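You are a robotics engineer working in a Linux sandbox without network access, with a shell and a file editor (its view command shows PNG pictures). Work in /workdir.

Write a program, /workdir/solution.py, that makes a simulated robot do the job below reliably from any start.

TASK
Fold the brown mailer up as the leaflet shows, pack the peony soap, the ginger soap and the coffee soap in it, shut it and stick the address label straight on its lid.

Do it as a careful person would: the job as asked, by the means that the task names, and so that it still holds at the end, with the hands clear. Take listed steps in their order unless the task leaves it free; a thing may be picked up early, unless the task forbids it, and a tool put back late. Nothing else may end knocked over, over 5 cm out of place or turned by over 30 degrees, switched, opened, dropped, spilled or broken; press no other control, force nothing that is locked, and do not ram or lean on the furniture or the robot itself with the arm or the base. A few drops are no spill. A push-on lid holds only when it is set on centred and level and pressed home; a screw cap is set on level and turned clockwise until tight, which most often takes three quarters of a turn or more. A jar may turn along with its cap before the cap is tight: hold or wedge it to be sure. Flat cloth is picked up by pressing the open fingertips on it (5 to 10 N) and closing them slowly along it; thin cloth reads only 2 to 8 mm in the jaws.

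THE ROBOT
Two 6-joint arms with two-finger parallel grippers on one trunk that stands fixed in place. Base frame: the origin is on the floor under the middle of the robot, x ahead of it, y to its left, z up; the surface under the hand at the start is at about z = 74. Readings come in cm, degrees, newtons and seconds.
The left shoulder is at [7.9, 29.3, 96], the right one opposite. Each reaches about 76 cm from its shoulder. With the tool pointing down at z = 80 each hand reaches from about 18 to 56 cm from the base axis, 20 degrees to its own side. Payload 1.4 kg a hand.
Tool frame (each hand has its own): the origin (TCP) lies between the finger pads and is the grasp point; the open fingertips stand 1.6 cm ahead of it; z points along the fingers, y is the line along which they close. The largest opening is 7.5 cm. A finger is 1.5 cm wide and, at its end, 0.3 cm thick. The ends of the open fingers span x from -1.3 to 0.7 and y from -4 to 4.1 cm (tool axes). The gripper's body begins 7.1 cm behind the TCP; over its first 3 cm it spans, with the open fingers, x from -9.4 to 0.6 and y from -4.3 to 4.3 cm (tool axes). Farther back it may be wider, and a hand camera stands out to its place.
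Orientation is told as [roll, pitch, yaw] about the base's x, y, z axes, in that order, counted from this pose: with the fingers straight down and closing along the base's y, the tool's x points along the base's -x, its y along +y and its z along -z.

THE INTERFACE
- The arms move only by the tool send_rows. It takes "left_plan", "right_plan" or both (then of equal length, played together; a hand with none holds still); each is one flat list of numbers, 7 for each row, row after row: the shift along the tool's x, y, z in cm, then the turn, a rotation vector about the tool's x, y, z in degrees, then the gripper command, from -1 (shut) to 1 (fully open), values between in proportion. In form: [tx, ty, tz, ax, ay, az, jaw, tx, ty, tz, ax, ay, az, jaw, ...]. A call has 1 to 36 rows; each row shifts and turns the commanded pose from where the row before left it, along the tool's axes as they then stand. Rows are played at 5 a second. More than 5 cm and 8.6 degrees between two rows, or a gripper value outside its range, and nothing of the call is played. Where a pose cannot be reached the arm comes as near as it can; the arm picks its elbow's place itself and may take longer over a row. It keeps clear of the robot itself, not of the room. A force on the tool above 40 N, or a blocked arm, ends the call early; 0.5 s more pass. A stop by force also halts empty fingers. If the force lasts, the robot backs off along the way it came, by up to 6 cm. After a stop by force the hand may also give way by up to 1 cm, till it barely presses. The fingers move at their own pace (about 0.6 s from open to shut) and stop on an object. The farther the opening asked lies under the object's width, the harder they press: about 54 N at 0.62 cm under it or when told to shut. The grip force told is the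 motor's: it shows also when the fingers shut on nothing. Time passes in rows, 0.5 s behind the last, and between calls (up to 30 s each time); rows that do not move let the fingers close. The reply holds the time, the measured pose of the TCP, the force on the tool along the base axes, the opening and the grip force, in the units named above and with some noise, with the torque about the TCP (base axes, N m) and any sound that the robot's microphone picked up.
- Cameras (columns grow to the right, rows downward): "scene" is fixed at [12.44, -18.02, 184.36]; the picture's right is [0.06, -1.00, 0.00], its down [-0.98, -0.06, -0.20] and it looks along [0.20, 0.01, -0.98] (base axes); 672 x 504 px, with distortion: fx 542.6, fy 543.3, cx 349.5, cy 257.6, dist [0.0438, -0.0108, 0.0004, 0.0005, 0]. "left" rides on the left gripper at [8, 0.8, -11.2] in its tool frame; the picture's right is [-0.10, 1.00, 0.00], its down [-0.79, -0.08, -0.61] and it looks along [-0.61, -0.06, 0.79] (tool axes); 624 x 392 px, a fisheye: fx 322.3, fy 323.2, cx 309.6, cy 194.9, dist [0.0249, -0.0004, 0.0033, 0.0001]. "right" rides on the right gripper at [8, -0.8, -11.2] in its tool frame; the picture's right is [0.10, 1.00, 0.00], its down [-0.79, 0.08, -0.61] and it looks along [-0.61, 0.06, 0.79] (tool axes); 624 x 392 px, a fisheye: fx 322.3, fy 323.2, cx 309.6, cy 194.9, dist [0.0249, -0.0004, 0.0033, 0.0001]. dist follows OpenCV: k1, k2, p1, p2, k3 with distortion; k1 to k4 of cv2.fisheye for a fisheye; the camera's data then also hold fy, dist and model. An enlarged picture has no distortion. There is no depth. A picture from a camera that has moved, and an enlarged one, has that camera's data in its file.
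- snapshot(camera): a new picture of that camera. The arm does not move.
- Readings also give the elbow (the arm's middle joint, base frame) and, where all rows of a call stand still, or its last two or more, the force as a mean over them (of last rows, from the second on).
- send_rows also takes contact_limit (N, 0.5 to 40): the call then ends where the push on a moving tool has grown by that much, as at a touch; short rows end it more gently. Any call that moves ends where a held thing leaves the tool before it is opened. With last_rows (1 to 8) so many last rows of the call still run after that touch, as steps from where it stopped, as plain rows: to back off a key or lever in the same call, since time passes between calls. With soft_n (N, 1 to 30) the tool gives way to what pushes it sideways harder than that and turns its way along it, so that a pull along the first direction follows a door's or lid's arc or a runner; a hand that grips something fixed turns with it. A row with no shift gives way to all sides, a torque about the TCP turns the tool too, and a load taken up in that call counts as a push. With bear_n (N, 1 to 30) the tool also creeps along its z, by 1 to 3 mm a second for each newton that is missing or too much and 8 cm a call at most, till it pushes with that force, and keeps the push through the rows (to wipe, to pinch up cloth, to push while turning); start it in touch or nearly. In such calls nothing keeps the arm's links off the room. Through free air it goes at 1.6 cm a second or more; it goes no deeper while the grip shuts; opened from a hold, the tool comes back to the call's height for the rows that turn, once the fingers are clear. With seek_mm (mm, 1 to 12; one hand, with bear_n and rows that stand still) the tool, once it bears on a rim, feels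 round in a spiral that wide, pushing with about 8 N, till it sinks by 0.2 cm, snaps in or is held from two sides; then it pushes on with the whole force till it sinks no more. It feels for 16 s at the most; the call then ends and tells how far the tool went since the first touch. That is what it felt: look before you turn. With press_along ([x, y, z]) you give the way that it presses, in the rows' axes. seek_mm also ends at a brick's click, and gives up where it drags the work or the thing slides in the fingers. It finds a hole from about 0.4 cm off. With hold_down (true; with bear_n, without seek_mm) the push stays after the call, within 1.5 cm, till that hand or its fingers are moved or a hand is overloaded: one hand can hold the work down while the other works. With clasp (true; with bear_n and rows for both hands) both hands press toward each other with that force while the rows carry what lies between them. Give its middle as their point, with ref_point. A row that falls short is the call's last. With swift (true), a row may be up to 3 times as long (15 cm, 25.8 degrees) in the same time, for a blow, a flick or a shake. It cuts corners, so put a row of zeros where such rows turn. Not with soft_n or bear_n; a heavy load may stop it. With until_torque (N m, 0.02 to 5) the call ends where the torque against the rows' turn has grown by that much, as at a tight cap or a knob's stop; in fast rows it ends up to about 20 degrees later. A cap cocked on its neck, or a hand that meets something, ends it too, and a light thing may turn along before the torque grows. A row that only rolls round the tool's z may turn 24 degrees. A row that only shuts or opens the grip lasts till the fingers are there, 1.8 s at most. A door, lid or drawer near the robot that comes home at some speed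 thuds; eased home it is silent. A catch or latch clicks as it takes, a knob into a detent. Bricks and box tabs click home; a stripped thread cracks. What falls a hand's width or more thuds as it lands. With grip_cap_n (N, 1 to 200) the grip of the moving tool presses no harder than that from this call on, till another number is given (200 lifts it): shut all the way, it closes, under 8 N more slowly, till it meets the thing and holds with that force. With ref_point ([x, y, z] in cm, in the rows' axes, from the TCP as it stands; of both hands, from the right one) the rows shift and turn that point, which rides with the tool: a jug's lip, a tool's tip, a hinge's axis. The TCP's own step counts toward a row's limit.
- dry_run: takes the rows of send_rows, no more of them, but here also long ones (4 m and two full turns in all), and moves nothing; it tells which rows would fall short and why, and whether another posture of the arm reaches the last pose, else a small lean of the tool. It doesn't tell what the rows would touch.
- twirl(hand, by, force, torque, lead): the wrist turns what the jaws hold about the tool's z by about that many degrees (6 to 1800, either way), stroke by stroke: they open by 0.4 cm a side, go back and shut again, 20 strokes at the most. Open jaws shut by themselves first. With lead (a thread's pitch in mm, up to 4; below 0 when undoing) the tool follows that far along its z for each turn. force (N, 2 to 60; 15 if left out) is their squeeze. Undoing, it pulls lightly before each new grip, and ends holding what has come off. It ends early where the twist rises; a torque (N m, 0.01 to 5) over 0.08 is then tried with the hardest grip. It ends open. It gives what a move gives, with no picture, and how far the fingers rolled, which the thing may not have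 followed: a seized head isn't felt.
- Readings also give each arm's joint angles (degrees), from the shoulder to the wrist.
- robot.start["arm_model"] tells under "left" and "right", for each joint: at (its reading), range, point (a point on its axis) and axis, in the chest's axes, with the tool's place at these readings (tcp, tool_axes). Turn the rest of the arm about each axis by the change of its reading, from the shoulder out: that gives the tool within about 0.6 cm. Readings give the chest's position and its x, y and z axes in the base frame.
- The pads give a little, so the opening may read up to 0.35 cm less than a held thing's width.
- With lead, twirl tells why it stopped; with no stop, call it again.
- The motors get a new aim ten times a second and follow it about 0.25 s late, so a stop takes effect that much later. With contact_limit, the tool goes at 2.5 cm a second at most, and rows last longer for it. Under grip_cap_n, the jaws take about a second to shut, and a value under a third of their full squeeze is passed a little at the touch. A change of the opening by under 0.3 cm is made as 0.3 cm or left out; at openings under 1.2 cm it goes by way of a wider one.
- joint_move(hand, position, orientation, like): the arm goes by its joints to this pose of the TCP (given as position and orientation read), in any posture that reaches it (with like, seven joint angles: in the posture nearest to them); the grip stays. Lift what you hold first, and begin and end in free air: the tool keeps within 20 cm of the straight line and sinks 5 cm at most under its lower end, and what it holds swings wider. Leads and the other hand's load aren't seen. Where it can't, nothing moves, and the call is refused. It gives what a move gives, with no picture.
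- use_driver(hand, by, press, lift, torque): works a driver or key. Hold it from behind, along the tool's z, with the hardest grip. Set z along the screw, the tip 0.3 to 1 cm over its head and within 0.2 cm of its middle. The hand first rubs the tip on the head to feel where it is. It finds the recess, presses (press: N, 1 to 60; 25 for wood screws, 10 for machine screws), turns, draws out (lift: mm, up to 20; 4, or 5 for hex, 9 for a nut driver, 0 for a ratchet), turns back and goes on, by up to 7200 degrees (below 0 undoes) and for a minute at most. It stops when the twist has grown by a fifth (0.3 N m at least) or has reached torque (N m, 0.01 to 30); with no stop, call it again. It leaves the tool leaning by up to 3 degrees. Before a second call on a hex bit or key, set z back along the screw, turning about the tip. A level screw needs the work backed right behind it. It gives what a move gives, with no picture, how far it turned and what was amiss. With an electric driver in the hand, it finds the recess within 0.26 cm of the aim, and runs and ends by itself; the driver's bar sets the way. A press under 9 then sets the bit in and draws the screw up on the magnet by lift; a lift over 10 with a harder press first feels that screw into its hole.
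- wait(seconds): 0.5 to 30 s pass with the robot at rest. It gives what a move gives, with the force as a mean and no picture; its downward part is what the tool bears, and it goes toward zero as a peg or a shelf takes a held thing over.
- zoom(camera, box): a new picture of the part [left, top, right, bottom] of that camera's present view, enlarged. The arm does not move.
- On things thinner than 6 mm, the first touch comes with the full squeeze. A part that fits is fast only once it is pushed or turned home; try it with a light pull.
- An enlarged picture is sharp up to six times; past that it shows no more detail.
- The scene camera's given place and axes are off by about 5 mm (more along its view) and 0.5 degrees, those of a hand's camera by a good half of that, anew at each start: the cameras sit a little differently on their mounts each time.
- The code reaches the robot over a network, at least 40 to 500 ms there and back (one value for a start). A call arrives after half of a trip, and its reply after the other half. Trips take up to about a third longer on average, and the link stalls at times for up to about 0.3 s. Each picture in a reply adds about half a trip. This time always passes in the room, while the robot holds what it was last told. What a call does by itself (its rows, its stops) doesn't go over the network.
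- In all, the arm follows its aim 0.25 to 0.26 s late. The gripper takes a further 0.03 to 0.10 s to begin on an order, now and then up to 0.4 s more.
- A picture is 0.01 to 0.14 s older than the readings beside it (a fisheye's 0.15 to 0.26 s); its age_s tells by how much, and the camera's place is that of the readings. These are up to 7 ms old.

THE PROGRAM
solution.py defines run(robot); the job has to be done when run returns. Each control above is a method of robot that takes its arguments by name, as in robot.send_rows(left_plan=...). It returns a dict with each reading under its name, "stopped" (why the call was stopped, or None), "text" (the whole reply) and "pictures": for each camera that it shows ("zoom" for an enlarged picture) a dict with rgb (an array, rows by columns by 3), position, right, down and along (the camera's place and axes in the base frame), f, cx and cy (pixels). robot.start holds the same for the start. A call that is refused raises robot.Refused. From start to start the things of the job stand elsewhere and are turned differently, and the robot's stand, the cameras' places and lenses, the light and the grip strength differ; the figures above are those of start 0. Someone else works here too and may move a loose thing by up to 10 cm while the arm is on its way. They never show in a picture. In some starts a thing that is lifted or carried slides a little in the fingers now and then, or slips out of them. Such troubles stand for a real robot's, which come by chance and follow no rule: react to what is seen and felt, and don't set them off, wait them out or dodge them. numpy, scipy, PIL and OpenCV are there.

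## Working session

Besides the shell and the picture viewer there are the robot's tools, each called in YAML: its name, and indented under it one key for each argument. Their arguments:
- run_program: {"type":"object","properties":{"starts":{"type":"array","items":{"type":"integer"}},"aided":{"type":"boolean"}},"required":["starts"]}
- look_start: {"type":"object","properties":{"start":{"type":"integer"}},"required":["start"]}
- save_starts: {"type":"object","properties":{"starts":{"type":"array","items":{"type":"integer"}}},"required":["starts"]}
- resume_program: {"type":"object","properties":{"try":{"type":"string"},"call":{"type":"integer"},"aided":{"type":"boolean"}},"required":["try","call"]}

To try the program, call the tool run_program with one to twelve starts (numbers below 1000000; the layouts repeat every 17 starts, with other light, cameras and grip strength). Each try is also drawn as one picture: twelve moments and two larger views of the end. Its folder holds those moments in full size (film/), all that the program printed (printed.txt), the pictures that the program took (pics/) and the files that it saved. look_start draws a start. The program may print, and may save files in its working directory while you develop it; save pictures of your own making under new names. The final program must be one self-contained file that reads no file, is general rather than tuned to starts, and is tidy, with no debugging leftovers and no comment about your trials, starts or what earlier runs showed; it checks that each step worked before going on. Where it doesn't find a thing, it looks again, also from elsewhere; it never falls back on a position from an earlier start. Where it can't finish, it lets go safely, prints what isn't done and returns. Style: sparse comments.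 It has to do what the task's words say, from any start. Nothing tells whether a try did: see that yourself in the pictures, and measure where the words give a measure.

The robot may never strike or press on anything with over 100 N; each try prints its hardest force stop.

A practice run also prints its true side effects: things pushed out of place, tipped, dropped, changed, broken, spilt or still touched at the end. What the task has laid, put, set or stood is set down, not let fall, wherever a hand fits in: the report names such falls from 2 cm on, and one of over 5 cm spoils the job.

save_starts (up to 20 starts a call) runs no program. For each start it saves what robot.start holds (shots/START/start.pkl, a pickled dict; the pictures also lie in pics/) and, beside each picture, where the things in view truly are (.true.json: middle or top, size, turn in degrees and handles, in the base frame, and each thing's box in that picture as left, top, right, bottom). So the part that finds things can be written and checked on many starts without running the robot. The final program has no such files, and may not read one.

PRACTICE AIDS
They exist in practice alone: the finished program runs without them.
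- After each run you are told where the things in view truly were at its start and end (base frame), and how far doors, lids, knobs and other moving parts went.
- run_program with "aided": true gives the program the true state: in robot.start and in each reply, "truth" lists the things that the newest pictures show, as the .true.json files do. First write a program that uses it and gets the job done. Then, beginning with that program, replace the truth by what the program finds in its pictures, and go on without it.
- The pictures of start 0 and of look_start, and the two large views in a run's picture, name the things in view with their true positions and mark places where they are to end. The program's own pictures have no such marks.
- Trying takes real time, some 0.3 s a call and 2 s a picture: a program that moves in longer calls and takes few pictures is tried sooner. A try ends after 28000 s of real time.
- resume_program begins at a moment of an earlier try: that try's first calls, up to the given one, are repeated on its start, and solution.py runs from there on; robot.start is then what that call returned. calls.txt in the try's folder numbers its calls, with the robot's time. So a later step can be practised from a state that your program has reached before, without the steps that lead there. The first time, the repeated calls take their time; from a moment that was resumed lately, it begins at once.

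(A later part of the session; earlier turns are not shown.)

```bash
cd /workdir; ls; wc -l src/*.py dev.py exp/*.py; cat src/a_geom.py src/b_robot.py
```

```text
__pycache__
build.sh
dev.py
exp
mont.py
off.py
pics
rect0.py
runs
shots
solution.py
src
start0
tab.py
   84 src/a_geom.py
  122 src/b_robot.py
   53 src/c_mailer.py
   55 src/d_camera.py
   33 dev.py
   20 exp/e1.py
   21 exp/e2.py
   42 exp/e3.py
   20 exp/e4.py
   24 exp/e5.py
    9 exp/h.py
  483 total
import numpy as np
import cv2
from scipy import ndimage, optimize
from scipy.spatial.transform import Rotation

HANDS = ("left", "right")
SIDE = {"left": 1.0, "right": -1.0}
TOOL_DOWN = np.diag([-1.0, 1.0, -1.0])
EX, EY, EZ = np.eye(3)


class Failed(Exception):
    pass


def vec(*a):
    return np.array(a, float)


def unit(v):
    v = np.asarray(v, float)
    return v / np.linalg.norm(v)


def sin(a):
    return np.sin(np.radians(a))


def cos(a):
    return np.cos(np.radians(a))


def wrap(a, period=360.0):
    return (a + period / 2) % period - period / 2


def rot(axis, angle):
    return cv2.Rodrigues(unit(axis) * np.radians(angle))[0]


def rotvec(R):
    return Rotation.from_matrix(R).as_rotvec(degrees=True)


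def from_rotvec(v):
    return cv2.Rodrigues(np.radians(np.asarray(v, float)))[0]


def pose(p=(0, 0, 0), R=None):
    T = np.eye(4)
    T[:3, 3] = p
    if R is not None:
        T[:3, :3] = R
    return T


def inv(T):
    return pose(-T[:3, :3].T @ T[:3, 3], T[:3, :3].T)


def apply(T, P):
    return np.asarray(P, float) @ T[:3, :3].T + T[:3, 3]


def turn_about(point, axis, angle):
    R = rot(axis, angle)
    return pose(point - R @ np.asarray(point, float), R)


def shifted(T, d):
    return pose(T[:3, 3] + d, T[:3, :3])


def blend(A, B, s):
    R = A[:3, :3] @ from_rotvec(s * rotvec(A[:3, :3].T @ B[:3, :3]))
    return pose((1 - s) * A[:3, 3] + s * B[:3, 3], R)


def gap(A, B):
    return np.linalg.norm(A[:3, 3] - B[:3, 3]), np.linalg.norm(rotvec(A[:3, :3].T @ B[:3, :3]))


def heading(T):
    return np.degrees(np.arctan2(T[1, 0], T[0, 0]))


class Kinematics:
    """Closed-form inverse kinematics of one arm, from the robot's own arm model."""

    def __init__(self, model, chest):
        keep = [0, 1, 3, 4, 5, 6]
        self.q0 = np.array(model["at"])[keep]
        self.range = np.array(model["range"])[keep]
        self.point = np.array(model["point"])[keep] + chest
        self.axis = np.array([unit(model["axis"][i]) for i in keep])
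        u, _, v = np.linalg.svd(np.array(model["tool_axes"]).T)
        self.tool0 = pose(np.array(model["tcp"]) + chest, u @ v)
        p, a = self.point, self.axis
        wrist = p[4] + a[4] * ((p[5] - p[4]) @ a[4])
        self.wrist_in_tool = apply(inv(self.tool0), wrist)
        self.radial0 = np.cross(a[1], EZ)
        flat = [vec((x - p[0]) @ self.radial0, x[2]) for x in (p[1], p[2], p[3], wrist)]
        self.shoulder = flat[0]
        links = np.diff(flat, axis=0)
        self.length = np.linalg.norm(links, axis=1)
        self.slope0 = np.degrees(np.arctan2(links[:, 1], links[:, 0]))

    def frames(self, q):
        T, out = np.eye(4), []
        for p, a, d in zip(self.point, self.axis, q - self.q0):
            T = T @ turn_about(p, a, d)
            out.append(T)
        return out

    def solve(self, T):
        w = apply(T, self.wrist_in_tool) - self.point[0] * (1, 1, 0)
        radial = unit(w * (1, 1, 0))
        z = T[:3, 2]
        slope3 = np.degrees(np.arctan2(z[2], z @ radial))
        d = vec(w @ radial, w[2]) - self.length[2] * vec(cos(slope3), sin(slope3)) - self.shoulder
        a, b, c = self.length[0], self.length[1], np.linalg.norm(d)
        slack = a + b - c
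        c = min(c, a + b - 1e-6)
        line = np.degrees(np.arctan2(d[1], d[0]))
        slope1 = line + np.degrees(np.arccos(np.clip((a * a + c * c - b * b) / (2 * a * c), -1, 1)))
        slope2 = line - np.degrees(np.arccos(np.clip((b * b + c * c - a * a) / (2 * b * c), -1, 1)))
        sink = wrap(self.slope0 - (slope1, slope2, slope3))
        swing = np.degrees(np.arctan2(np.cross(self.radial0, radial)[2], self.radial0 @ radial))
        q = self.q0 + (swing * self.axis[0][2], sink[0], sink[1] - sink[0], wrap(sink[2] - sink[1]), 0, 0)
        for j, k in ((4, 2), (5, 0)):
            F = self.frames(q)[-1]
            n, have, want = F[:3, :3] @ self.axis[j], (F @ self.tool0)[:3, k], T[:3, k]
            q[j] += np.degrees(np.arctan2(n @ np.cross(have, want), have @ want - (have @ n) * (want @ n)))
        q[5] = wrap(q[5])
        return q, slack

    def margin(self, T):
        """Degrees to the nearest joint limit; below zero the pose is out of reach."""
        q, slack = self.solve(T)
        return min(np.min(q - self.range[:, 0]), np.min(self.range[:, 1] - q), 10 * (slack - 0.5))


def read_pose(reply, hand):
    R = Rotation.from_euler("xyz", reply[hand + "_orientation"], degrees=True).as_matrix()
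    return pose(reply[hand + "_position"], R @ TOOL_DOWN)


class Arms:
    """Keeps track of the commanded poses and turns paths into rows."""

    def __init__(self, robot):
        self.robot = robot
        self.reply = robot.start
        chest = np.array(robot.start["chest position"])
        self.kin = {h: Kinematics(robot.start["arm_model"][h], chest) for h in HANDS}
        self.aim = {h: self.at(h) for h in HANDS}
        self.jaw = {h: 1.0 for h in HANDS}

    def at(self, hand):
        return read_pose(self.reply, hand)

    def force(self, hand):
        return np.array(self.reply[hand + "_wrist_force"])

    def width(self, hand):
        return self.reply[hand + "_width"]

    def send(self, paths, jaws=None, **options):
        """Plays one row per pose. Returns False where the call ended early."""
        count = max(len(p) for p in paths.values())
        paths = {h: list(p) + [p[-1]] * (count - len(p)) for h, p in paths.items()}
        self.jaw.update(jaws or {})
        for i in range(0, count, 36):
            plans = {}
            for h, path in paths.items():
                rows = []
                for T in path[i:i + 36]:
                    step = inv(self.aim[h]) @ T
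                    rows += [*step[:3, 3], *rotvec(step[:3, :3]), self.jaw[h]]
                    self.aim[h] = T
                plans[h + "_plan"] = [round(float(x), 4) for x in rows]
            self.reply = self.robot.send_rows(**plans, **options)
            if self.reply["stopped"] or "out of reach" in self.reply["text"]:
                for h in paths:
                    self.aim[h] = self.at(h)
                return False
        return True

    def move(self, speed=20.0, spin=40.0, jaws=None, rest=0, options=None, **goals):
        """Moves the hands through their lists of poses, leg by leg in step."""
        goals = {h: g if isinstance(g, list) else [g] for h, g in goals.items()}
        last = {h: self.aim[h] for h in goals}
        paths = {h: [] for h in goals}
        for k in range(max(len(g) for g in goals.values())):
            nxt = {h: g[min(k, len(g) - 1)] for h, g in goals.items()}
            far = np.max([gap(last[h], nxt[h]) for h in goals], axis=0)
            n = int(max(1, np.ceil(5 * far[0] / speed - 0.01), np.ceil(5 * far[1] / spin - 0.01)))
            for h in goals:
                paths[h] += [blend(last[h], nxt[h], (i + 1) / n) for i in range(n)]
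            last = nxt
        return self.send({h: p + p[-1:] * rest for h, p in paths.items()}, jaws, **(options or {}))

    def grip(self, hand, opening, **options):
        jaw = float(np.clip(opening / 3.75 - 1, -1, 1))
        self.send({hand: [self.aim[hand]]}, {hand: jaw}, **options)
        return self.width(hand)
```

```bash
cd /workdir; cat src/c_mailer.py src/d_camera.py dev.py exp/h.py off.py build.sh; ls runs
```

```text
# The blank in its own frame (cm): origin under the middle of the base, x toward the lid, y to the left.
CARD = 0.28
HALF_X, HALF_Y, WALL = 5.9, 10.8, 6.75
LID_X, TUCK_X, TUCK_END = 12.65, 24.15, 30.3
TOP_Y, INNER_Y, INNER_END = 17.65, 18.35, 24.82
EAR_Y, WING_Y = 10.5, 9.73


def blank_panels():
    """name: (parent, point on the crease, crease axis, outline)."""
    def both(half):
        return half + [(x, -y) for x, y in half[::-1]]

    notch = [(-12.63 + 1.07 * sin(a), 1.07 * cos(a)) for a in (0, 25, 50, 77)]
    panels = {
        "base": (None, None, None, both([(-HALF_X, HALF_Y), (HALF_X, HALF_Y)])),
        "front": ("base", (-HALF_X, 0), EY, both([(-HALF_X, EAR_Y), (-12.63, EAR_Y)] + notch)),
        "back": ("base", (HALF_X, 0), -EY, both([(HALF_X, EAR_Y), (LID_X, EAR_Y)])),
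        "lid": ("back", (LID_X, 0), -EY, both([(LID_X, WING_Y), (TUCK_X, WING_Y)])),
        "tuck": ("lid", (TUCK_X, 0), -EY,
                 both([(TUCK_X, 9.22), (28.1, 9.22), (28.95, 9.05), (29.65, 8.58), (30.13, 7.87), (TUCK_END, 7.0)])),
    }
    ear = [(6.17, EAR_Y), (6.17, 15.55), (6.57, 15.95), (10.85, 15.95), (12.22, 13.5), (12.42, EAR_Y)]
    wing = [(12.95, WING_Y), (13.1, 10.75), (13.55, 11.8), (14.2, 12.7), (15.1, 13.65), (16.3, 14.6), (17.8, 15.57),
            (21.4, 15.57), (23.45, WING_Y)]
    for hand, s in SIDE.items():
        def side(points):
            return [(x, s * y) for x, y in points]

        def strip(y0, x0, y1, x1):
            return side([(-x0, y0), (x0, y0), (x1, y1), (-x1, y1)])

        panels[hand + " outer"] = ("base", (0, s * HALF_Y), s * EX, strip(HALF_Y, 6.02, TOP_Y, 6.02))
        panels[hand + " top"] = (hand + " outer", (0, s * TOP_Y), s * EX, strip(TOP_Y, 5.62, INNER_Y, 5.6))
        panels[hand + " inner"] = (hand + " top", (0, s * INNER_Y), s * EX, strip(INNER_Y, 5.6, INNER_END, 5.33))
        panels[hand + " front ear"] = ("front", (0, s * EAR_Y), s * EX, side([(-x, y) for x, y in ear]))
        panels[hand + " back ear"] = ("back", (0, s * EAR_Y), s * EX, side(ear))
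        panels[hand + " wing"] = ("lid", (0, s * WING_Y), s * EX, side(wing))
    return panels


PANELS = blank_panels()


def fold(angles):
    """For each panel, the map from flat coordinates to the folded mailer's."""
    frames = {"base": np.eye(4)}
    for name, (parent, point, axis, _) in PANELS.items():
        if parent:
            frames[name] = frames[parent] @ turn_about(vec(*point, CARD / 2), axis, angles.get(name, 0.0))
    return frames


class Camera:
    """A picture with its lens model; T is the camera's pose (right, down, along)."""

    def __init__(self, picture):
        self.rgb = picture["rgb"]
        u, _, v = np.linalg.svd(np.array([picture["right"], picture["down"], picture["along"]]).T)
        self.T = pose(picture["position"], u @ v)
        self.f = vec(picture["f"], picture.get("fy", picture["f"]))
        self.c = vec(picture["cx"], picture["cy"])
        self.fisheye = picture.get("model") == "fisheye"
        self.dist = np.array(picture.get("dist", np.zeros(5)), float)
        self.size = vec(self.rgb.shape[1], self.rgb.shape[0])

    def pixels(self, P):
        """Pixels of points given in the camera's own frame."""
        k = self.dist
        if self.fisheye:
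            r = np.maximum(np.hypot(P[..., 0], P[..., 1]), 1e-9)
            t = np.arctan2(r, P[..., 2])
            t2 = t * t
            xy = P[..., :2] * (t * (1 + t2 * (k[0] + t2 * (k[1] + t2 * (k[2] + t2 * k[3])))) / r)[..., None]
        else:
            xy = np.clip(P[..., :2] / np.maximum(P[..., 2:], 1e-3), -1.3, 1.3)
            x, y = xy[..., 0], xy[..., 1]
            r2 = x * x + y * y
            g = 1 + r2 * (k[0] + r2 * (k[1] + r2 * k[4]))
            xy = np.stack([x * g + 2 * k[2] * x * y + k[3] * (r2 + 2 * x * x),
                           y * g + k[2] * (r2 + 2 * y * y) + 2 * k[3] * x * y], -1)
        return xy * self.f + self.c

    def project(self, P):
        return self.pixels(apply(inv(self.T), P))

    def inside(self, uv, border=2):
        return np.all((uv >= border) & (uv <= self.size - 1 - border), -1)

    def rays(self, uv):
        """Unit rays through pixels, in the camera's own frame."""
        K = np.array([[self.f[0], 0, self.c[0]], [0, self.f[1], self.c[1]], [0, 0, 1]])
        undistort = cv2.fisheye.undistortPoints if self.fisheye else cv2.undistortPoints
        xy = undistort(np.asarray(uv, float).reshape(-1, 1, 2), K, self.dist)[:, 0]
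        d = np.column_stack([xy, np.ones(len(xy))])
        return d / np.linalg.norm(d, axis=1, keepdims=True)

    def on_plane(self, uv, z):
        d = self.rays(uv) @ self.T[:3, :3].T
        return self.T[:3, 3] + d * ((z - self.T[2, 3]) / d[:, 2:])

    def sample(self, P, image=None):
        """The picture resampled at a grid of points, and where that grid is in view."""
        uv = self.project(P).astype(np.float32)
        image = self.rgb if image is None else image
        return cv2.remap(image, uv[..., 0], uv[..., 1], cv2.INTER_LINEAR), self.inside(uv)
# development helpers (not part of the final program)
import pickle, time as _time, json as _json
np.set_printoptions(precision=2, suppress=True, linewidth=200)
SHORT={'left front ear':'lfe','right front ear':'rfe','left back ear':'lbe','right back ear':'rbe','left outer wall':'lo','right outer wall':'ro','left wall top':'lt','right wall top':'rt','left inner wall':'li','right inner wall':'ri','front wall':'F','back wall':'B','lid':'L','tuck flap':'T','left lid wing':'lw','right lid wing':'rw'}
def truth_of(reply):
    return {t['name']:t for t in reply.get('truth',[]) or []}
def angles_of(reply):
    return {SHORT[n[13:]]:round(t['now']) for n,t in truth_of(reply).items() if n[13:] in SHORT and 'now' in t}
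def true_box(reply):
    t=truth_of(reply).get('brown mailer')
    return pose([*t['centre'][:2],74.0],rot(EZ,t['yaw']+90))
def state(A,tag,B=None,hands=HANDS):
    r=A.reply;out=[f"{tag} t={r.get('time')}"]
    if r.get('stopped'): out.append('STOP '+str(r['stopped']))
    for h in hands:
        T=A.at(h);f=A.force(h);aim=A.aim[h]
        if B is not None: T=inv(B)@T;f=B[:3,:3].T@f;aim=inv(B)@aim
        out.append(f"{h[0]} {T[:3,3]} d{aim[:3,3]-T[:3,3]} f{f.round(1)} w{A.width(h)}")
    t=truth_of(r).get('brown mailer')
    if t: out.append(f"M{t['centre']} {t['yaw']} {t['tilt']}")
    out.append(' '.join(f'{k}{v}' for k,v in sorted(angles_of(r).items()) if v))
    for l in r.get('text','').split('\n'):
        if not l.startswith(('time','left_','right_','chest','left joints','right joints')) and l.strip(): out.append('|'+l[:200])
    print(' '.join(out),flush=True)
def shot(A,B,cam='scene',size=25):
    if cam!='scene': return A.robot.snapshot(camera=cam)
    c=A.scene
    d=apply(B,[3,0,5])-c['position'];z=d@c['along'];u=c['cx']+c['f']*(d@c['right'])/z;v=c['cy']+c['f']*(d@c['down'])/z
    w=c['f']*size/z
    return A.robot.zoom(camera='scene',box=[int(max(0,u-w)),int(max(0,v-.75*w)),int(min(672,u+w)),int(min(504,v+.75*w))])
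LONG={'left front ear':'left front ear','right front ear':'right front ear','left back ear':'left back ear','right back ear':'right back ear','left outer wall':'left outer','right outer wall':'right outer','left wall top':'left top','right wall top':'right top','left inner wall':'left inner','right inner wall':'right inner','front wall':'front','back wall':'back','lid':'lid','tuck flap':'tuck','left lid wing':'left wing','right lid wing':'right wing'}
def true_angles(reply):
    return {LONG[n[13:]]:t['now'] for n,t in truth_of(reply).items() if n[13:] in LONG and 'now' in t}
def tool(yaw=0,lean=0,toward=0):
    return rot(rot(EZ,toward)@-EY,lean)@rot(EZ,yaw)@TOOL_DOWN
def tip(B,p,yaw=0,lean=0,toward=0,off=(0,0,1.6)):
    R=tool(yaw,lean,toward)
    return B@pose(np.asarray(p,float)-R@np.asarray(off,float),R)
def setup(robot):
    A=Arms(robot) if 'arm_model' in robot.start else pickle.load(open('/workdir/state.pkl','rb'))
    A.scene=robot.start['pictures']['scene'];B=true_box(robot.start)
    return A,B
import glob,pickle
for _f in sorted(glob.glob('/workdir/src/[a-y]_*.py'))+['/workdir/dev.py']: exec(compile(open(_f).read(),_f,'exec'))
class FakeRobot:
    def __init__(s,i): s.start=pickle.load(open(f'/workdir/shots/{i}/start.pkl','rb'))
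#!/bin/bash
# build.sh exp/file.py : concatenates the sources, dev helpers and an experiment into solution.py
cd /workdir; cat src/[a-y]_*.py dev.py "$@" > solution.py; python3 -m py_compile solution.py
002_start0
003_start0
004_start0
005_start16
006_start7
007_start7
008_start7
009_start7
010_start7
011_start7
012_start7
013_start7
014_start7
015_start10
015_start3
015_start7
```

View /workdir/start0/pics/000_scene.png

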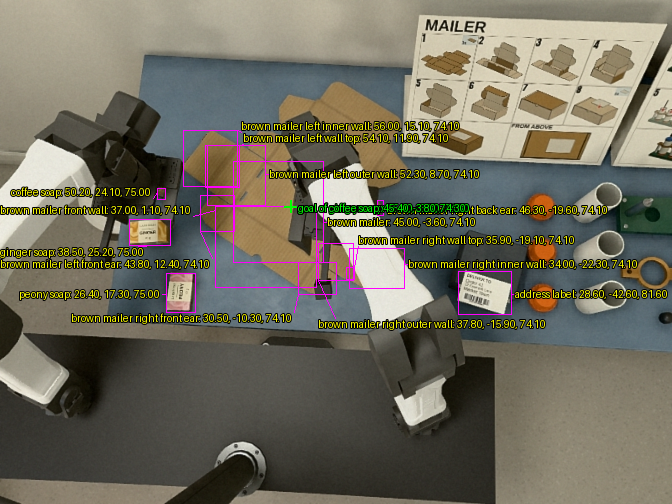

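```bash
cd /workdir; cat exp/e3.py; echo ------; cat exp/e4.py; echo -----; cat exp/e5.py; cat tab.py; python3 tab.py | head -60
```

```text
def run(robot):
    A,B=setup(robot)
    off=(0,3.75,1.6)
    def S(t):
        T=inv(B)@A.at('left')
        state(A,t+' tip%s lean %.1f'%(apply(T,off),np.degrees(np.arcsin(-T[1,2]))),B,[])
    A.move(left=tip(B,[0,26,6],0,5,-90,off),right=tip(B,[0,-9,6],0,20,90),jaws={'left':1,'right':-1},rest=2)
    A.move(right=tip(B,[0,-9,-3],0,20,90),speed=8,rest=3)
    robot.snapshot(camera='left')
    for lean in (7,9,5,7):
        B=true_box(A.reply)
        P=lambda p:tip(B,p,0,lean,-90,off)
        A.move(left=[P([0,26,3]),P([0,26,-1.2])],speed=8);S(f'down {lean}')
        A.move(left=P([0,23.3,-.6]),speed=4);S('push')
        A.move(left=[P([0,23.2,3])],speed=10);S('z3')
        if true_angles(A.reply)['left outer']<2: continue
        for y,z in [(22.3,6),(21.2,8),(19.6,9.6),(17.5,11),(15.5,11.7)]:
            A.move(left=[P([0,y,z])],speed=8);S('lift')
        if true_angles(A.reply)['left outer']>5: break
        A.move(left=[P([0,26,8])])
    else: return
    def S(t): state(A,t,B,['left'])
    def on_inner(ang,depth,lift=0):
        return B@fold(ang)['left inner']@pose([0,INNER_END-depth,CARD/2+lift],tool(0,90,-90))
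    ang=true_angles(A.reply)
    A.move(left=[P([0,15.5,9.5]),on_inner(ang,.5,3.75)],speed=8);S('under')
    robot.snapshot(camera='left')
    A.move(left=[on_inner(ang,.5,0)],speed=8,jaws={'left':-1},rest=2);S('pinched')
    robot.snapshot(camera='left');shot(A,B)
    def arc(ang,new):
        n=int(max(abs(new[k]-ang[k]) for k in new)/6)+1
        return [on_inner({k:ang[k]+(new[k]-ang[k])*(i+1)/n for k in new},.5) for i in range(n)]
    for lo in [60,80,100,115]:
        new={'left outer':lo,'left top':0,'left inner':0}
        A.move(left=arc(ang,new),rest=1,spin=43);S(f'lo{lo}')
        A.move(left=on_inner(new,-5),jaws={'left':.5},speed=8);S('free')
        A.reply=robot.wait(seconds=3);S('wait')
        shot(A,B)
        robot.snapshot(camera='left');A.reply=robot.wait(seconds=.5);ang=true_angles(A.reply)
        ang={k:ang.get(k,0) for k in new}
        if sum(ang.values())<35: break
        A.move(left=[on_inner(ang,-5),on_inner(ang,.5)],jaws={'left':.5});A.grip('left',0);S('regrip')
------
def run(robot):
    A,B=setup(robot)
    off=(0,3.75,1.6)
    def S(t):
        T=inv(B)@A.at('left');p=apply(T,off)
        state(A,t+' tip%s lean %.1f r %.2f f%s'%(p,np.degrees(np.arcsin(-T[1,2])),np.hypot(p[1]-10.8,p[2]-.14),A.force('left')),B,[])
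    A.move(left=tip(B,[0,26,6],0,5,-90,off),right=tip(B,[0,-9,6],0,20,90),jaws={'left':1,'right':-1},rest=2)
    A.move(right=tip(B,[0,-9,-3],0,20,90),speed=8,rest=3)
    robot.snapshot(camera='left')
    for r,steps in ((13.0,[[10,20],[30],[40]]),(13.0,[[10,20,30,40,50,60]]),(13.4,[[10,20,30,40,50,60]])):
        B=true_box(A.reply)
        P=lambda p:tip(B,p,0,8,-90,off)
        A.move(left=[P([0,27,5]),P([0,26,3]),P([0,26,-1.2])],speed=10)
        A.move(left=P([0,23.3,-.6]),speed=4);S('push')
        for st in steps:
            A.move(left=[P([0,10.8+r*cos(a),1.2+r*sin(a)]) for a in st],speed=12);S(f'a{st[-1]}')
        A.move(left=[P([0,22,16])]);S('off')
        if true_angles(A.reply)['left outer']>5: break
    robot.snapshot(camera='left');shot(A,B)
    A.reply=robot.wait(seconds=10);S('wait')
-----
def run(robot):
    A,B=setup(robot)
    rng=np.random.default_rng(int(B[0,3]*10))
    log=[]
    Bc=pose([38,B[1,3],74])
    def rnd(h):
        s=SIDE[h]
        while True:
            T=tip(Bc,[rng.uniform(-4,12),s*rng.uniform(11,20),rng.uniform(8,16)],-s*rng.uniform(-20,110),rng.uniform(0,35),-s*rng.uniform(20,120))
            if A.kin[h].margin(T)>8: return T
    for i in range(14):
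        G={h:rnd(h) for h in HANDS}
        for k in range(3):
            if k: G={h:shifted(G[h],rng.uniform(-1.5,1.5,3)*k) for h in HANDS}
            q0={h:A.kin[h].solve(A.aim[h])[0] for h in HANDS}
            ok=A.move(**G,speed=20 if k==0 else 8,rest=0,jaws={h:[1,-1][i%2] for h in HANDS})
            r1=A.reply
            if not ok: state(A,'short');break
            A.reply=robot.wait(seconds=1)
            log.append(dict(q0=q0,aim=dict(A.aim),r1={k:v for k,v in r1.items() if k!='pictures'},r2=A.reply))
        if not ok: break
        log[-1]['pics']={h:robot.snapshot(camera=h)['pictures'][h] for h in HANDS}
    pickle.dump(dict(log=log,start=robot.start),open('log.pkl','wb'))
    print('done',len(log))
import json,pickle,numpy as np
allnames={}
for i in range(17):
    T={}
    for c in ['scene','left','right']:
        for t in json.load(open(f'shots/{i}/pics/000_{c}.true.json'))['things']: T[t['name']]=t
    s=pickle.load(open(f'shots/{i}/start.pkl','rb'))
    def f(n):
        t=T.get(n)
        return '%s %s'%(t['centre'],t['yaw']) if t else None
    print(i,'M',f('brown mailer'),T['brown mailer']['size'],'L',f('address label'),'| P',f('peony soap'),'G',f('ginger soap'),'C',f('coffee soap'))
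    print('    cam',s['pictures']['scene']['position'],s['pictures']['scene']['f'],s['pictures']['scene']['rgb'].shape,s['left_position'],s['right_position'],s['chest position'],s['arm_model']['left']['point'][0])
    for n,t in T.items(): allnames.setdefault(n,[]).append((i,t))
for n,l in allnames.items(): print(n,len(l),l[0])
0 M [45.0, -3.6, 74.1] -120.0 [21.6, 11.8, 0.3] L [28.6, -42.6, 81.6] -104.0 | P [26.4, 17.3, 75.0] 1.0 G [38.5, 25.2, 75.0] -83.0 C [50.2, 24.1, 75.0] 161.0
    cam [ 12.44 -18.02 184.36] 542.6 (504, 672, 3) [35.35, 17.86, 95.45] [30.61, -13.03, 100.05] [0.01, -0.01, 95.99] [6.0, 30.0, -4.09]
1 M [46.1, -0.1, 74.1] -91.0 [21.6, 11.8, 0.3] L [48.2, -31.2, 81.6] -115.0 | P [30.3, 29.5, 75.0] -85.0 G [38.9, 29.1, 75.0] -59.0 C [65.8, 25.4, 75.0] 155.0
    cam [ 17.23 -91.31 147.58] 623.7 (504, 672, 3) [31.58, 24.0, 98.1] [26.04, -7.59, 100.82] [0.0, -0.01, 96.0] [6.0, 30.0, -4.09]
2 M [51.0, 20.3, 74.1] 159.0 [21.6, 11.8, 0.3] L [38.8, -21.5, 81.6] -90.0 | P [29.4, 47.1, 75.0] 10.0 G [42.0, 44.5, 75.0] -93.0 C [52.7, 40.6, 75.0] 83.0
    cam [-27.14 -96.98 220.03] 689.1 (504, 672, 3) [32.18, 38.09, 101.02] [26.71, 4.86, 95.66] [0.0, 0.0, 96.01] [6.0, 30.0, -4.09]
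3 M [41.8, 7.2, 74.1] -102.0 [21.6, 11.8, 0.3] L [38.8, -25.7, 81.6] -98.0 | P [40.3, 41.7, 75.0] -148.0 G [63.7, 36.7, 75.0] 29.0 C [35.3, 30.9, 75.0] -54.0
    cam [ 22.22 -68.53 159.68] 607.3 (504, 672, 3) [29.92, 26.02, 95.38] [27.03, -3.2, 95.53] [0.01, -0.02, 96.01] [6.0, 30.0, -4.09]
4 M [42.6, 8.1, 74.1] -72.0 [21.6, 11.8, 0.3] L [54.9, -25.2, 81.6] -90.0 | P [34.9, 39.2, 75.0] -101.0 G [45.6, 38.6, 75.0] 83.0 C [60.7, 37.3, 75.0] -105.0
    cam [ 23.93 -83.26 143.73] 613.7 (504, 672, 3) [31.81, 29.16, 95.41] [26.98, -1.35, 95.56] [0.0, 0.01, 96.02] [6.0, 30.0, -4.09]
5 M [31.9, 12.1, 74.1] -100.0 [21.6, 11.8, 0.3] L [30.2, -21.9, 81.6] -96.0 | P [26.1, 45.3, 75.0] 140.0 G [38.4, 46.3, 75.0] -93.0 C [53.7, 38.0, 75.0] -147.0
    cam [-21.04 -46.42 158.08] 469.8 (504, 672, 3) [30.16, 43.6, 99.7] [26.95, 1.76, 95.57] [0.01, 0.01, 96.0] [6.0, 30.0, -4.09]
6 M [44.6, 1.8, 74.1] -101.0 [21.6, 11.8, 0.3] L [44.0, -31.9, 81.6] -94.0 | P [36.8, 26.9, 75.0] -116.0 G [47.1, 33.7, 75.0] -72.0 C [57.7, 28.0, 75.0] -156.0
    cam [ 25.12 -74.5  155.87] 620.2 (504, 672, 3) [35.75, 27.67, 95.45] [26.7, -5.42, 98.2] [-0.01, -0.03, 96.0] [6.0, 30.0, -4.09]
7 M [41.6, 1.4, 74.1] -86.0 [21.6, 11.8, 0.3] L [32.9, -31.5, 81.6] -106.0 | P [32.1, 31.6, 75.0] -152.0 G [64.1, 34.7, 75.0] 90.0 C [45.1, 31.7, 75.0] -13.0
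    cam [-77.43 134.09 221.34] 689.1 (504, 672, 3) [32.84, 28.62, 95.48] [29.25, -41.02, 95.26] [-0.02, -0.0, 95.99] [6.0, 30.0, -4.09]
8 M [39.4, 5.7, 74.1] -99.0 [21.6, 11.8, 0.3] L [44.3, -26.5, 81.6] -109.0 | P [44.2, 40.5, 75.0] 66.0 G [57.9, 41.8, 75.0] -166.0 C [57.9, 31.6, 75.0] -27.0
    cam [ 10.2  -57.37 166.15] 550.6 (504, 672, 3) [20.42, 51.97, 100.86] [30.13, -39.18, 95.01] [-0.02, 0.01, 96.0] [6.0, 30.0, -4.09]
9 M [30.9, 1.0, 74.1] -87.0 [21.6, 11.8, 0.3] L [43.1, -24.7, 81.6] -127.0 | P [27.5, 32.4, 75.0] -133.0 G [39.4, 35.6, 75.0] -137.0 C [51.0, 26.0, 75.0] 31.0
    cam [ 15.54 -73.96 162.38] 558.5 (504, 672, 3) [28.95, 26.97, 95.41] [26.97, -3.44, 95.49] [0.01, 0.01, 96.0] [6.0, 30.0, -4.09]
10 M [37.3, -3.3, 74.1] -107.0 [21.6, 11.8, 0.3] L [38.6, -40.0, 81.6] -86.0 | P [35.1, 31.4, 75.0] -165.0 G [59.8, 26.1, 75.0] -124.0 C [49.0, 29.2, 75.0] -1.0
    cam [ -2.98 -74.11 152.39] 561.0 (504, 672, 3) [24.22, 48.66, 97.63] [32.32, -8.09, 95.51] [-0.0, -0.0, 96.0] [6.0, 30.0, -4.09]
11 M [41.2, 9.8, 74.1] -70.0 [21.6, 11.8, 0.3] L [36.9, -25.9, 81.6] -107.0 | P [31.4, 40.9, 75.0] 93.0 G [40.7, 41.7, 75.0] -159.0 C [52.2, 36.3, 75.0] 139.0
    cam [ 19.13 -61.81 166.94] 562.9 (504, 672, 3) [29.53, 36.63, 99.11] [30.97, -36.91, 95.34] [-0.01, -0.0, 96.0] [6.0, 30.0, -4.09]
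12 M [38.4, 1.1, 74.1] -108.0 [21.6, 11.8, 0.3] L [38.3, -39.4, 81.6] -68.0 | P [57.4, 18.6, 75.0] -162.0 G [27.5, 31.8, 75.0] -122.0 C [41.7, 30.3, 75.0] 89.0
    cam [ 20.68 -96.29 128.33] 612.5 (504, 672, 3) [32.93, 22.04, 97.78] [26.59, -5.66, 98.57] [-0.01, 0.01, 95.99] [6.0, 30.0, -4.09]
13 M [42.4, 3.3, 74.1] -75.0 [21.6, 11.8, 0.3] L [50.8, -28.0, 81.6] -70.0 | P [66.4, 29.5, 75.0] 13.0 G [53.5, 40.2, 75.0] 91.0 C [34.2, 31.4, 75.0] -123.0
    cam [ 26.29 -70.75 160.99] 574.6 (504, 672, 3) [32.22, 29.91, 95.45] [29.33, -40.78, 95.2] [0.01, 0.01, 96.0] [6.0, 30.0, -4.09]
14 M [46.9, 9.3, 74.1] -67.0 [21.6, 11.8, 0.3] L [43.8, -19.2, 81.6] -123.0 | P [70.5, 37.5, 75.0] 160.0 G [57.1, 38.4, 75.0] 2.0 C [46.6, 37.9, 75.0] -8.0
    cam [-15.37  77.61 176.43] 689.1 (504, 672, 3) [27.38, 28.62, 95.39] [27.21, -1.86, 95.53] [-0.01, 0.01, 96.01] [6.0, 30.0, -4.09]
15 M [44.3, 7.0, 74.1] -69.0 [21.6, 11.8, 0.3] L [36.0, -26.1, 81.6] -95.0 | P [31.3, 34.3, 75.0] -138.0 G [48.1, 38.3, 75.0] -103.0 C [59.6, 33.8, 75.0] 108.0
    cam [  2.97  48.27 172.06] 461.4 (504, 672, 3) [20.3, 52.0, 98.65] [27.07, -2.87, 95.52] [-0.0, -0.0, 96.01] [6.0, 30.0, -4.09]
16 M [30.5, -0.2, 74.1] -80.0 [21.6, 11.8, 0.3] L [43.5, -31.3, 81.6] -95.0 | P [24.8, 36.3, 75.0] 98.0 G [34.5, 35.4, 75.0] 77.0 C [53.5, 26.9, 75.0] 57.0
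    cam [ 22.02 -93.62 139.03] 628.6 (504, 672, 3) [31.2, 24.1, 98.61] [26.85, -3.72, 95.51] [0.0, 0.0, 95.98] [6.0, 30.0, -4.09]
brown mailer 17 (0, {'name': 'brown mailer', 'centre': [45.0, -3.6, 74.1], 'size': [21.6, 11.8, 0.3], 'yaw': -120.0, 'tilt': 0, 'foot_top_z': [74.0, 74.3], 'box': [302, 95, 473, 221]})
peony soap 17 (0, {'name': 'peony soap', 'centre': [26.4, 17.3, 75.0], 'size': [7.6, 4.6, 2.0], 'yaw': 1.0, 'tilt': 0, 'foot_top_z': [74.0, 76.0], 'box': [529, 26, 595, 101]})
brown mailer inside 17 (0, {'name': 'brown mailer inside', 'top': [45.4, -3.8, 74.3], 'size': [17.2, 9.1], 'yaw': -120.0})
ginger soap 17 (0, {'name': 'ginger soap', 'centre': [38.5, 25.2, 75.0], 'size': [7.6, 4.6, 2.0], 'yaw': -83.0, 'tilt': 0, 'foot_top_z': [74.0, 76.0], 'box': [549, 130, 601, 171]})
coffee soap 17 (0, {'name': 'coffee soap', 'centre': [50.2, 24.1, 75.0], 'size': [7.6, 4.6, 2.0], 'yaw': 161.0, 'tilt': 0, 'foot_top_z': [74.0, 76.0], 'box': [520, 190, 567, 240]})
address label 17 (0, {'name': 'address label', 'centre': [28.6, -42.6, 81.6], 'size': [9.0, 6.0, 0.0], 'yaw': -104.0, 'tilt': 0, 'foot_top_z': [81.5, 81.6], 'box': [28, 27, 109, 115]})
brown mailer left front ear 13 (0, {'name': 'brown mailer left front ear', 'centre': [43.8, 12.4, 74.1], 'handles': [[45.2, 14.0, 74.1]], 'moves': 'turns', 'axis': [0.86, -0.51, 0.0], 'pivot': [42.3, 10.2, 74.1], 'now': -0.0, 'shut_open': [90.0, 0.0], 'box': [473, 146, 516, 196]})
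brown mailer right front ear 13 (0, {'name': 'brown mailer right front ear', 'centre': [30.5, -10.3, 74.1], 'handles': [[29.8, -12.2, 74.1]], 'moves': 'turns', 'axis': [-0.86, 0.51, 0.0], 'pivot': [31.6, -7.9, 74.1], 'now': -0.0, 'shut_open': [90.0, 0.0], 'box': [319, 37, 390, 97]})
brown mailer right wall top 14 (0, {'name': 'brown mailer right wall top', 'centre': [35.9, -19.1, 74.1], 'moves': 'turns', 'axis': [-0.86, 0.51, 0.0], 'pivot': [36.1, -18.8, 74.1], 'now': 0.0, 'shut_open': [90.0, 0.0], 'box': [253, 65, 303, 141]})
brown mailer right outer wall 13 (0, {'name': 'brown mailer right outer wall', 'centre': [37.8, -15.9, 74.1], 'moves': 'turns', 'axis': [-0.86, 0.51, 0.0], 'pivot': [39.5, -12.9, 74.1], 'now': -0.0, 'shut_open': [90.0, 0.0], 'box': [255, 65, 354, 169]})
brown mailer front wall 12 (0, {'name': 'brown mailer front wall', 'centre': [37.0, 1.1, 74.1], 'moves': 'turns', 'axis': [0.51, 0.86, 0.0], 'pivot': [39.9, -0.6, 74.1], 'now': 0.0, 'shut_open': [90.0, 0.0], 'box': [354, 50, 505, 182]})
brown mailer right inner wall 10 (0, {'name': 'brown mailer right inner wall', 'centre': [34.0, -22.3, 74.1], 'handles': [[32.7, -24.5, 74.1]], 'moves': 'turns', 'axis': [-0.86, 0.51, 0.0], 'pivot': [35.7, -19.4, 74.1], 'now': 0.0, 'shut_open': [90.0, 0.0], 'box': [209, 37, 298, 141]})
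brown mailer left outer wall 14 (0, {'name': 'brown mailer left outer wall', 'centre': [52.3, 8.7, 74.1], 'moves': 'turns', 'axis': [0.86, -0.51, 0.0], 'pivot': [50.5, 5.7, 74.1], 'now': -0.0, 'shut_open': [90.0, 0.0], 'box': [437, 183, 500, 243]})
brown mailer left wall top 14 (0, {'name': 'brown mailer left wall top', 'centre': [54.1, 11.9, 74.1], 'moves': 'turns', 'axis': [0.86, -0.51, 0.0], 'pivot': [54.0, 11.6, 74.1], 'now': 0.0, 'shut_open': [90.0, 0.0], 'box': [459, 205, 499, 244]})
brown mailer left inner wall 13 (0, {'name': 'brown mailer left inner wall', 'centre': [56.0, 15.1, 74.1], 'handles': [[57.3, 17.3, 74.1]], 'moves': 'turns', 'axis': [0.86, -0.51, 0.0], 'pivot': [54.3, 12.2, 74.1], 'now': 0.0, 'shut_open': [90.0, 0.0], 'box': [460, 206, 520, 264]})
brown mailer right back ear 6 (0, {'name': 'brown mailer right back ear', 'centre': [46.3, -19.6, 74.1], 'handles': [[44.9, -21.1, 74.1]], 'moves': 'turns', 'axis': [-0.86, 0.51, 0.0], 'pivot': [47.8, -17.4, 74.1], 'now': 0.0, 'shut_open': [90.0, 0.0], 'box': [251, 152, 302, 204]})
brown mailer left back ear 8 (1, {'name': 'brown mailer left back ear', 'centre': [55.4, 12.9, 74.1], 'handles': [[55.0, 15.0, 74.1]], 'moves': 'turns', 'axis': [1.0, -0.01, 0.0], 'pivot': [55.5, 10.3, 74.1], 'now': 0.0, 'shut_open': [90.0, 0.0], 'box': [369, 213, 380, 239]})
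brown mailer right lid wing 3 (2, {'name': 'brown mailer right lid wing', 'centre': [32.9, 7.6, 74.1], 'handles': [[30.1, 7.4, 74.1]], 'moves': 'turns', 'axis': [0.36, 0.93, 0.0], 'pivot': [35.3, 6.8, 74.1], 'now': 0.0, 'shut_open': [90.0, 0.0], 'box': [290, 86, 376, 165]})
brown mailer tuck flap 1 (2, {'name': 'brown mailer tuck flap', 'centre': [41.1, -5.0, 74.1], 'handles': [[40.2, -7.1, 74.1]], 'moves': 'turns', 'axis': [-0.93, 0.36, 0.0], 'pivot': [42.2, -2.2, 74.1], 'now': -0.0, 'shut_open': [90.0, 0.0], 'box': [202, 105, 282, 236]})
brown mailer lid 1 (2, {'name': 'brown mailer lid', 'centre': [44.3, 3.1, 74.1], 'moves': 'turns', 'axis': [-0.93, 0.36, 0.0], 'pivot': [46.4, 8.5, 74.1], 'now': -0.0, 'shut_open': [90.0, 0.0], 'box': [225, 121, 373, 265]})
brown mailer back wall 6 (2, {'name': 'brown mailer back wall', 'centre': [47.6, 11.6, 74.1], 'moves': 'turns', 'axis': [-0.93, 0.36, 0.0], 'pivot': [48.8, 14.8, 74.1], 'now': -0.0, 'shut_open': [90.0, 0.0], 'box': [295, 159, 420, 284]})
label feeder 6 (2, {'name': 'label feeder', 'centre': [44.1, -21.5, 77.7], 'size': [12.0, 11.8, 7.5], 'yaw': -90.0, 'tilt': 0, 'foot_top_z': [74.0, 81.5], 'box': [45, 144, 160, 256]})
brown mailer left lid wing 1 (4, {'name': 'brown mailer left lid wing', 'centre': [56.3, 25.6, 74.1], 'handles': [[56.6, 28.4, 74.1]], 'moves': 'turns', 'axis': [0.95, 0.32, 0.0], 'pivot': [56.9, 23.1, 74.1], 'now': 0.0, 'shut_open': [90.0, 0.0]})
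foot bung 4 (7, {'name': 'foot bung', 'centre': [43.5, -45.5, 75.7], 'size': [5.6, 5.6, 3.4], 'yaw': -90.0, 'tilt': 0, 'foot_top_z': [74.0, 77.4], 'box': [233, 158, 281, 202]})
mould pipe 4 (7, {'name': 'mould pipe', 'centre': [43.5, -55.0, 79.5], 'size': [5.0, 4.9, 11.0], 'yaw': 0.0, 'tilt': 0, 'foot_top_z': [74.0, 85.0], 'box': [133, 150, 204, 237]})
pull knob 2 (8, {'name': 'pull knob', 'centre': [36.5, -65.0, 75.1], 'size': [2.3, 2.3, 2.2], 'yaw': 0.0, 'tilt': 0, 'foot_top_z': [74.0, 76.2], 'box': [77, 109, 100, 134]})
```

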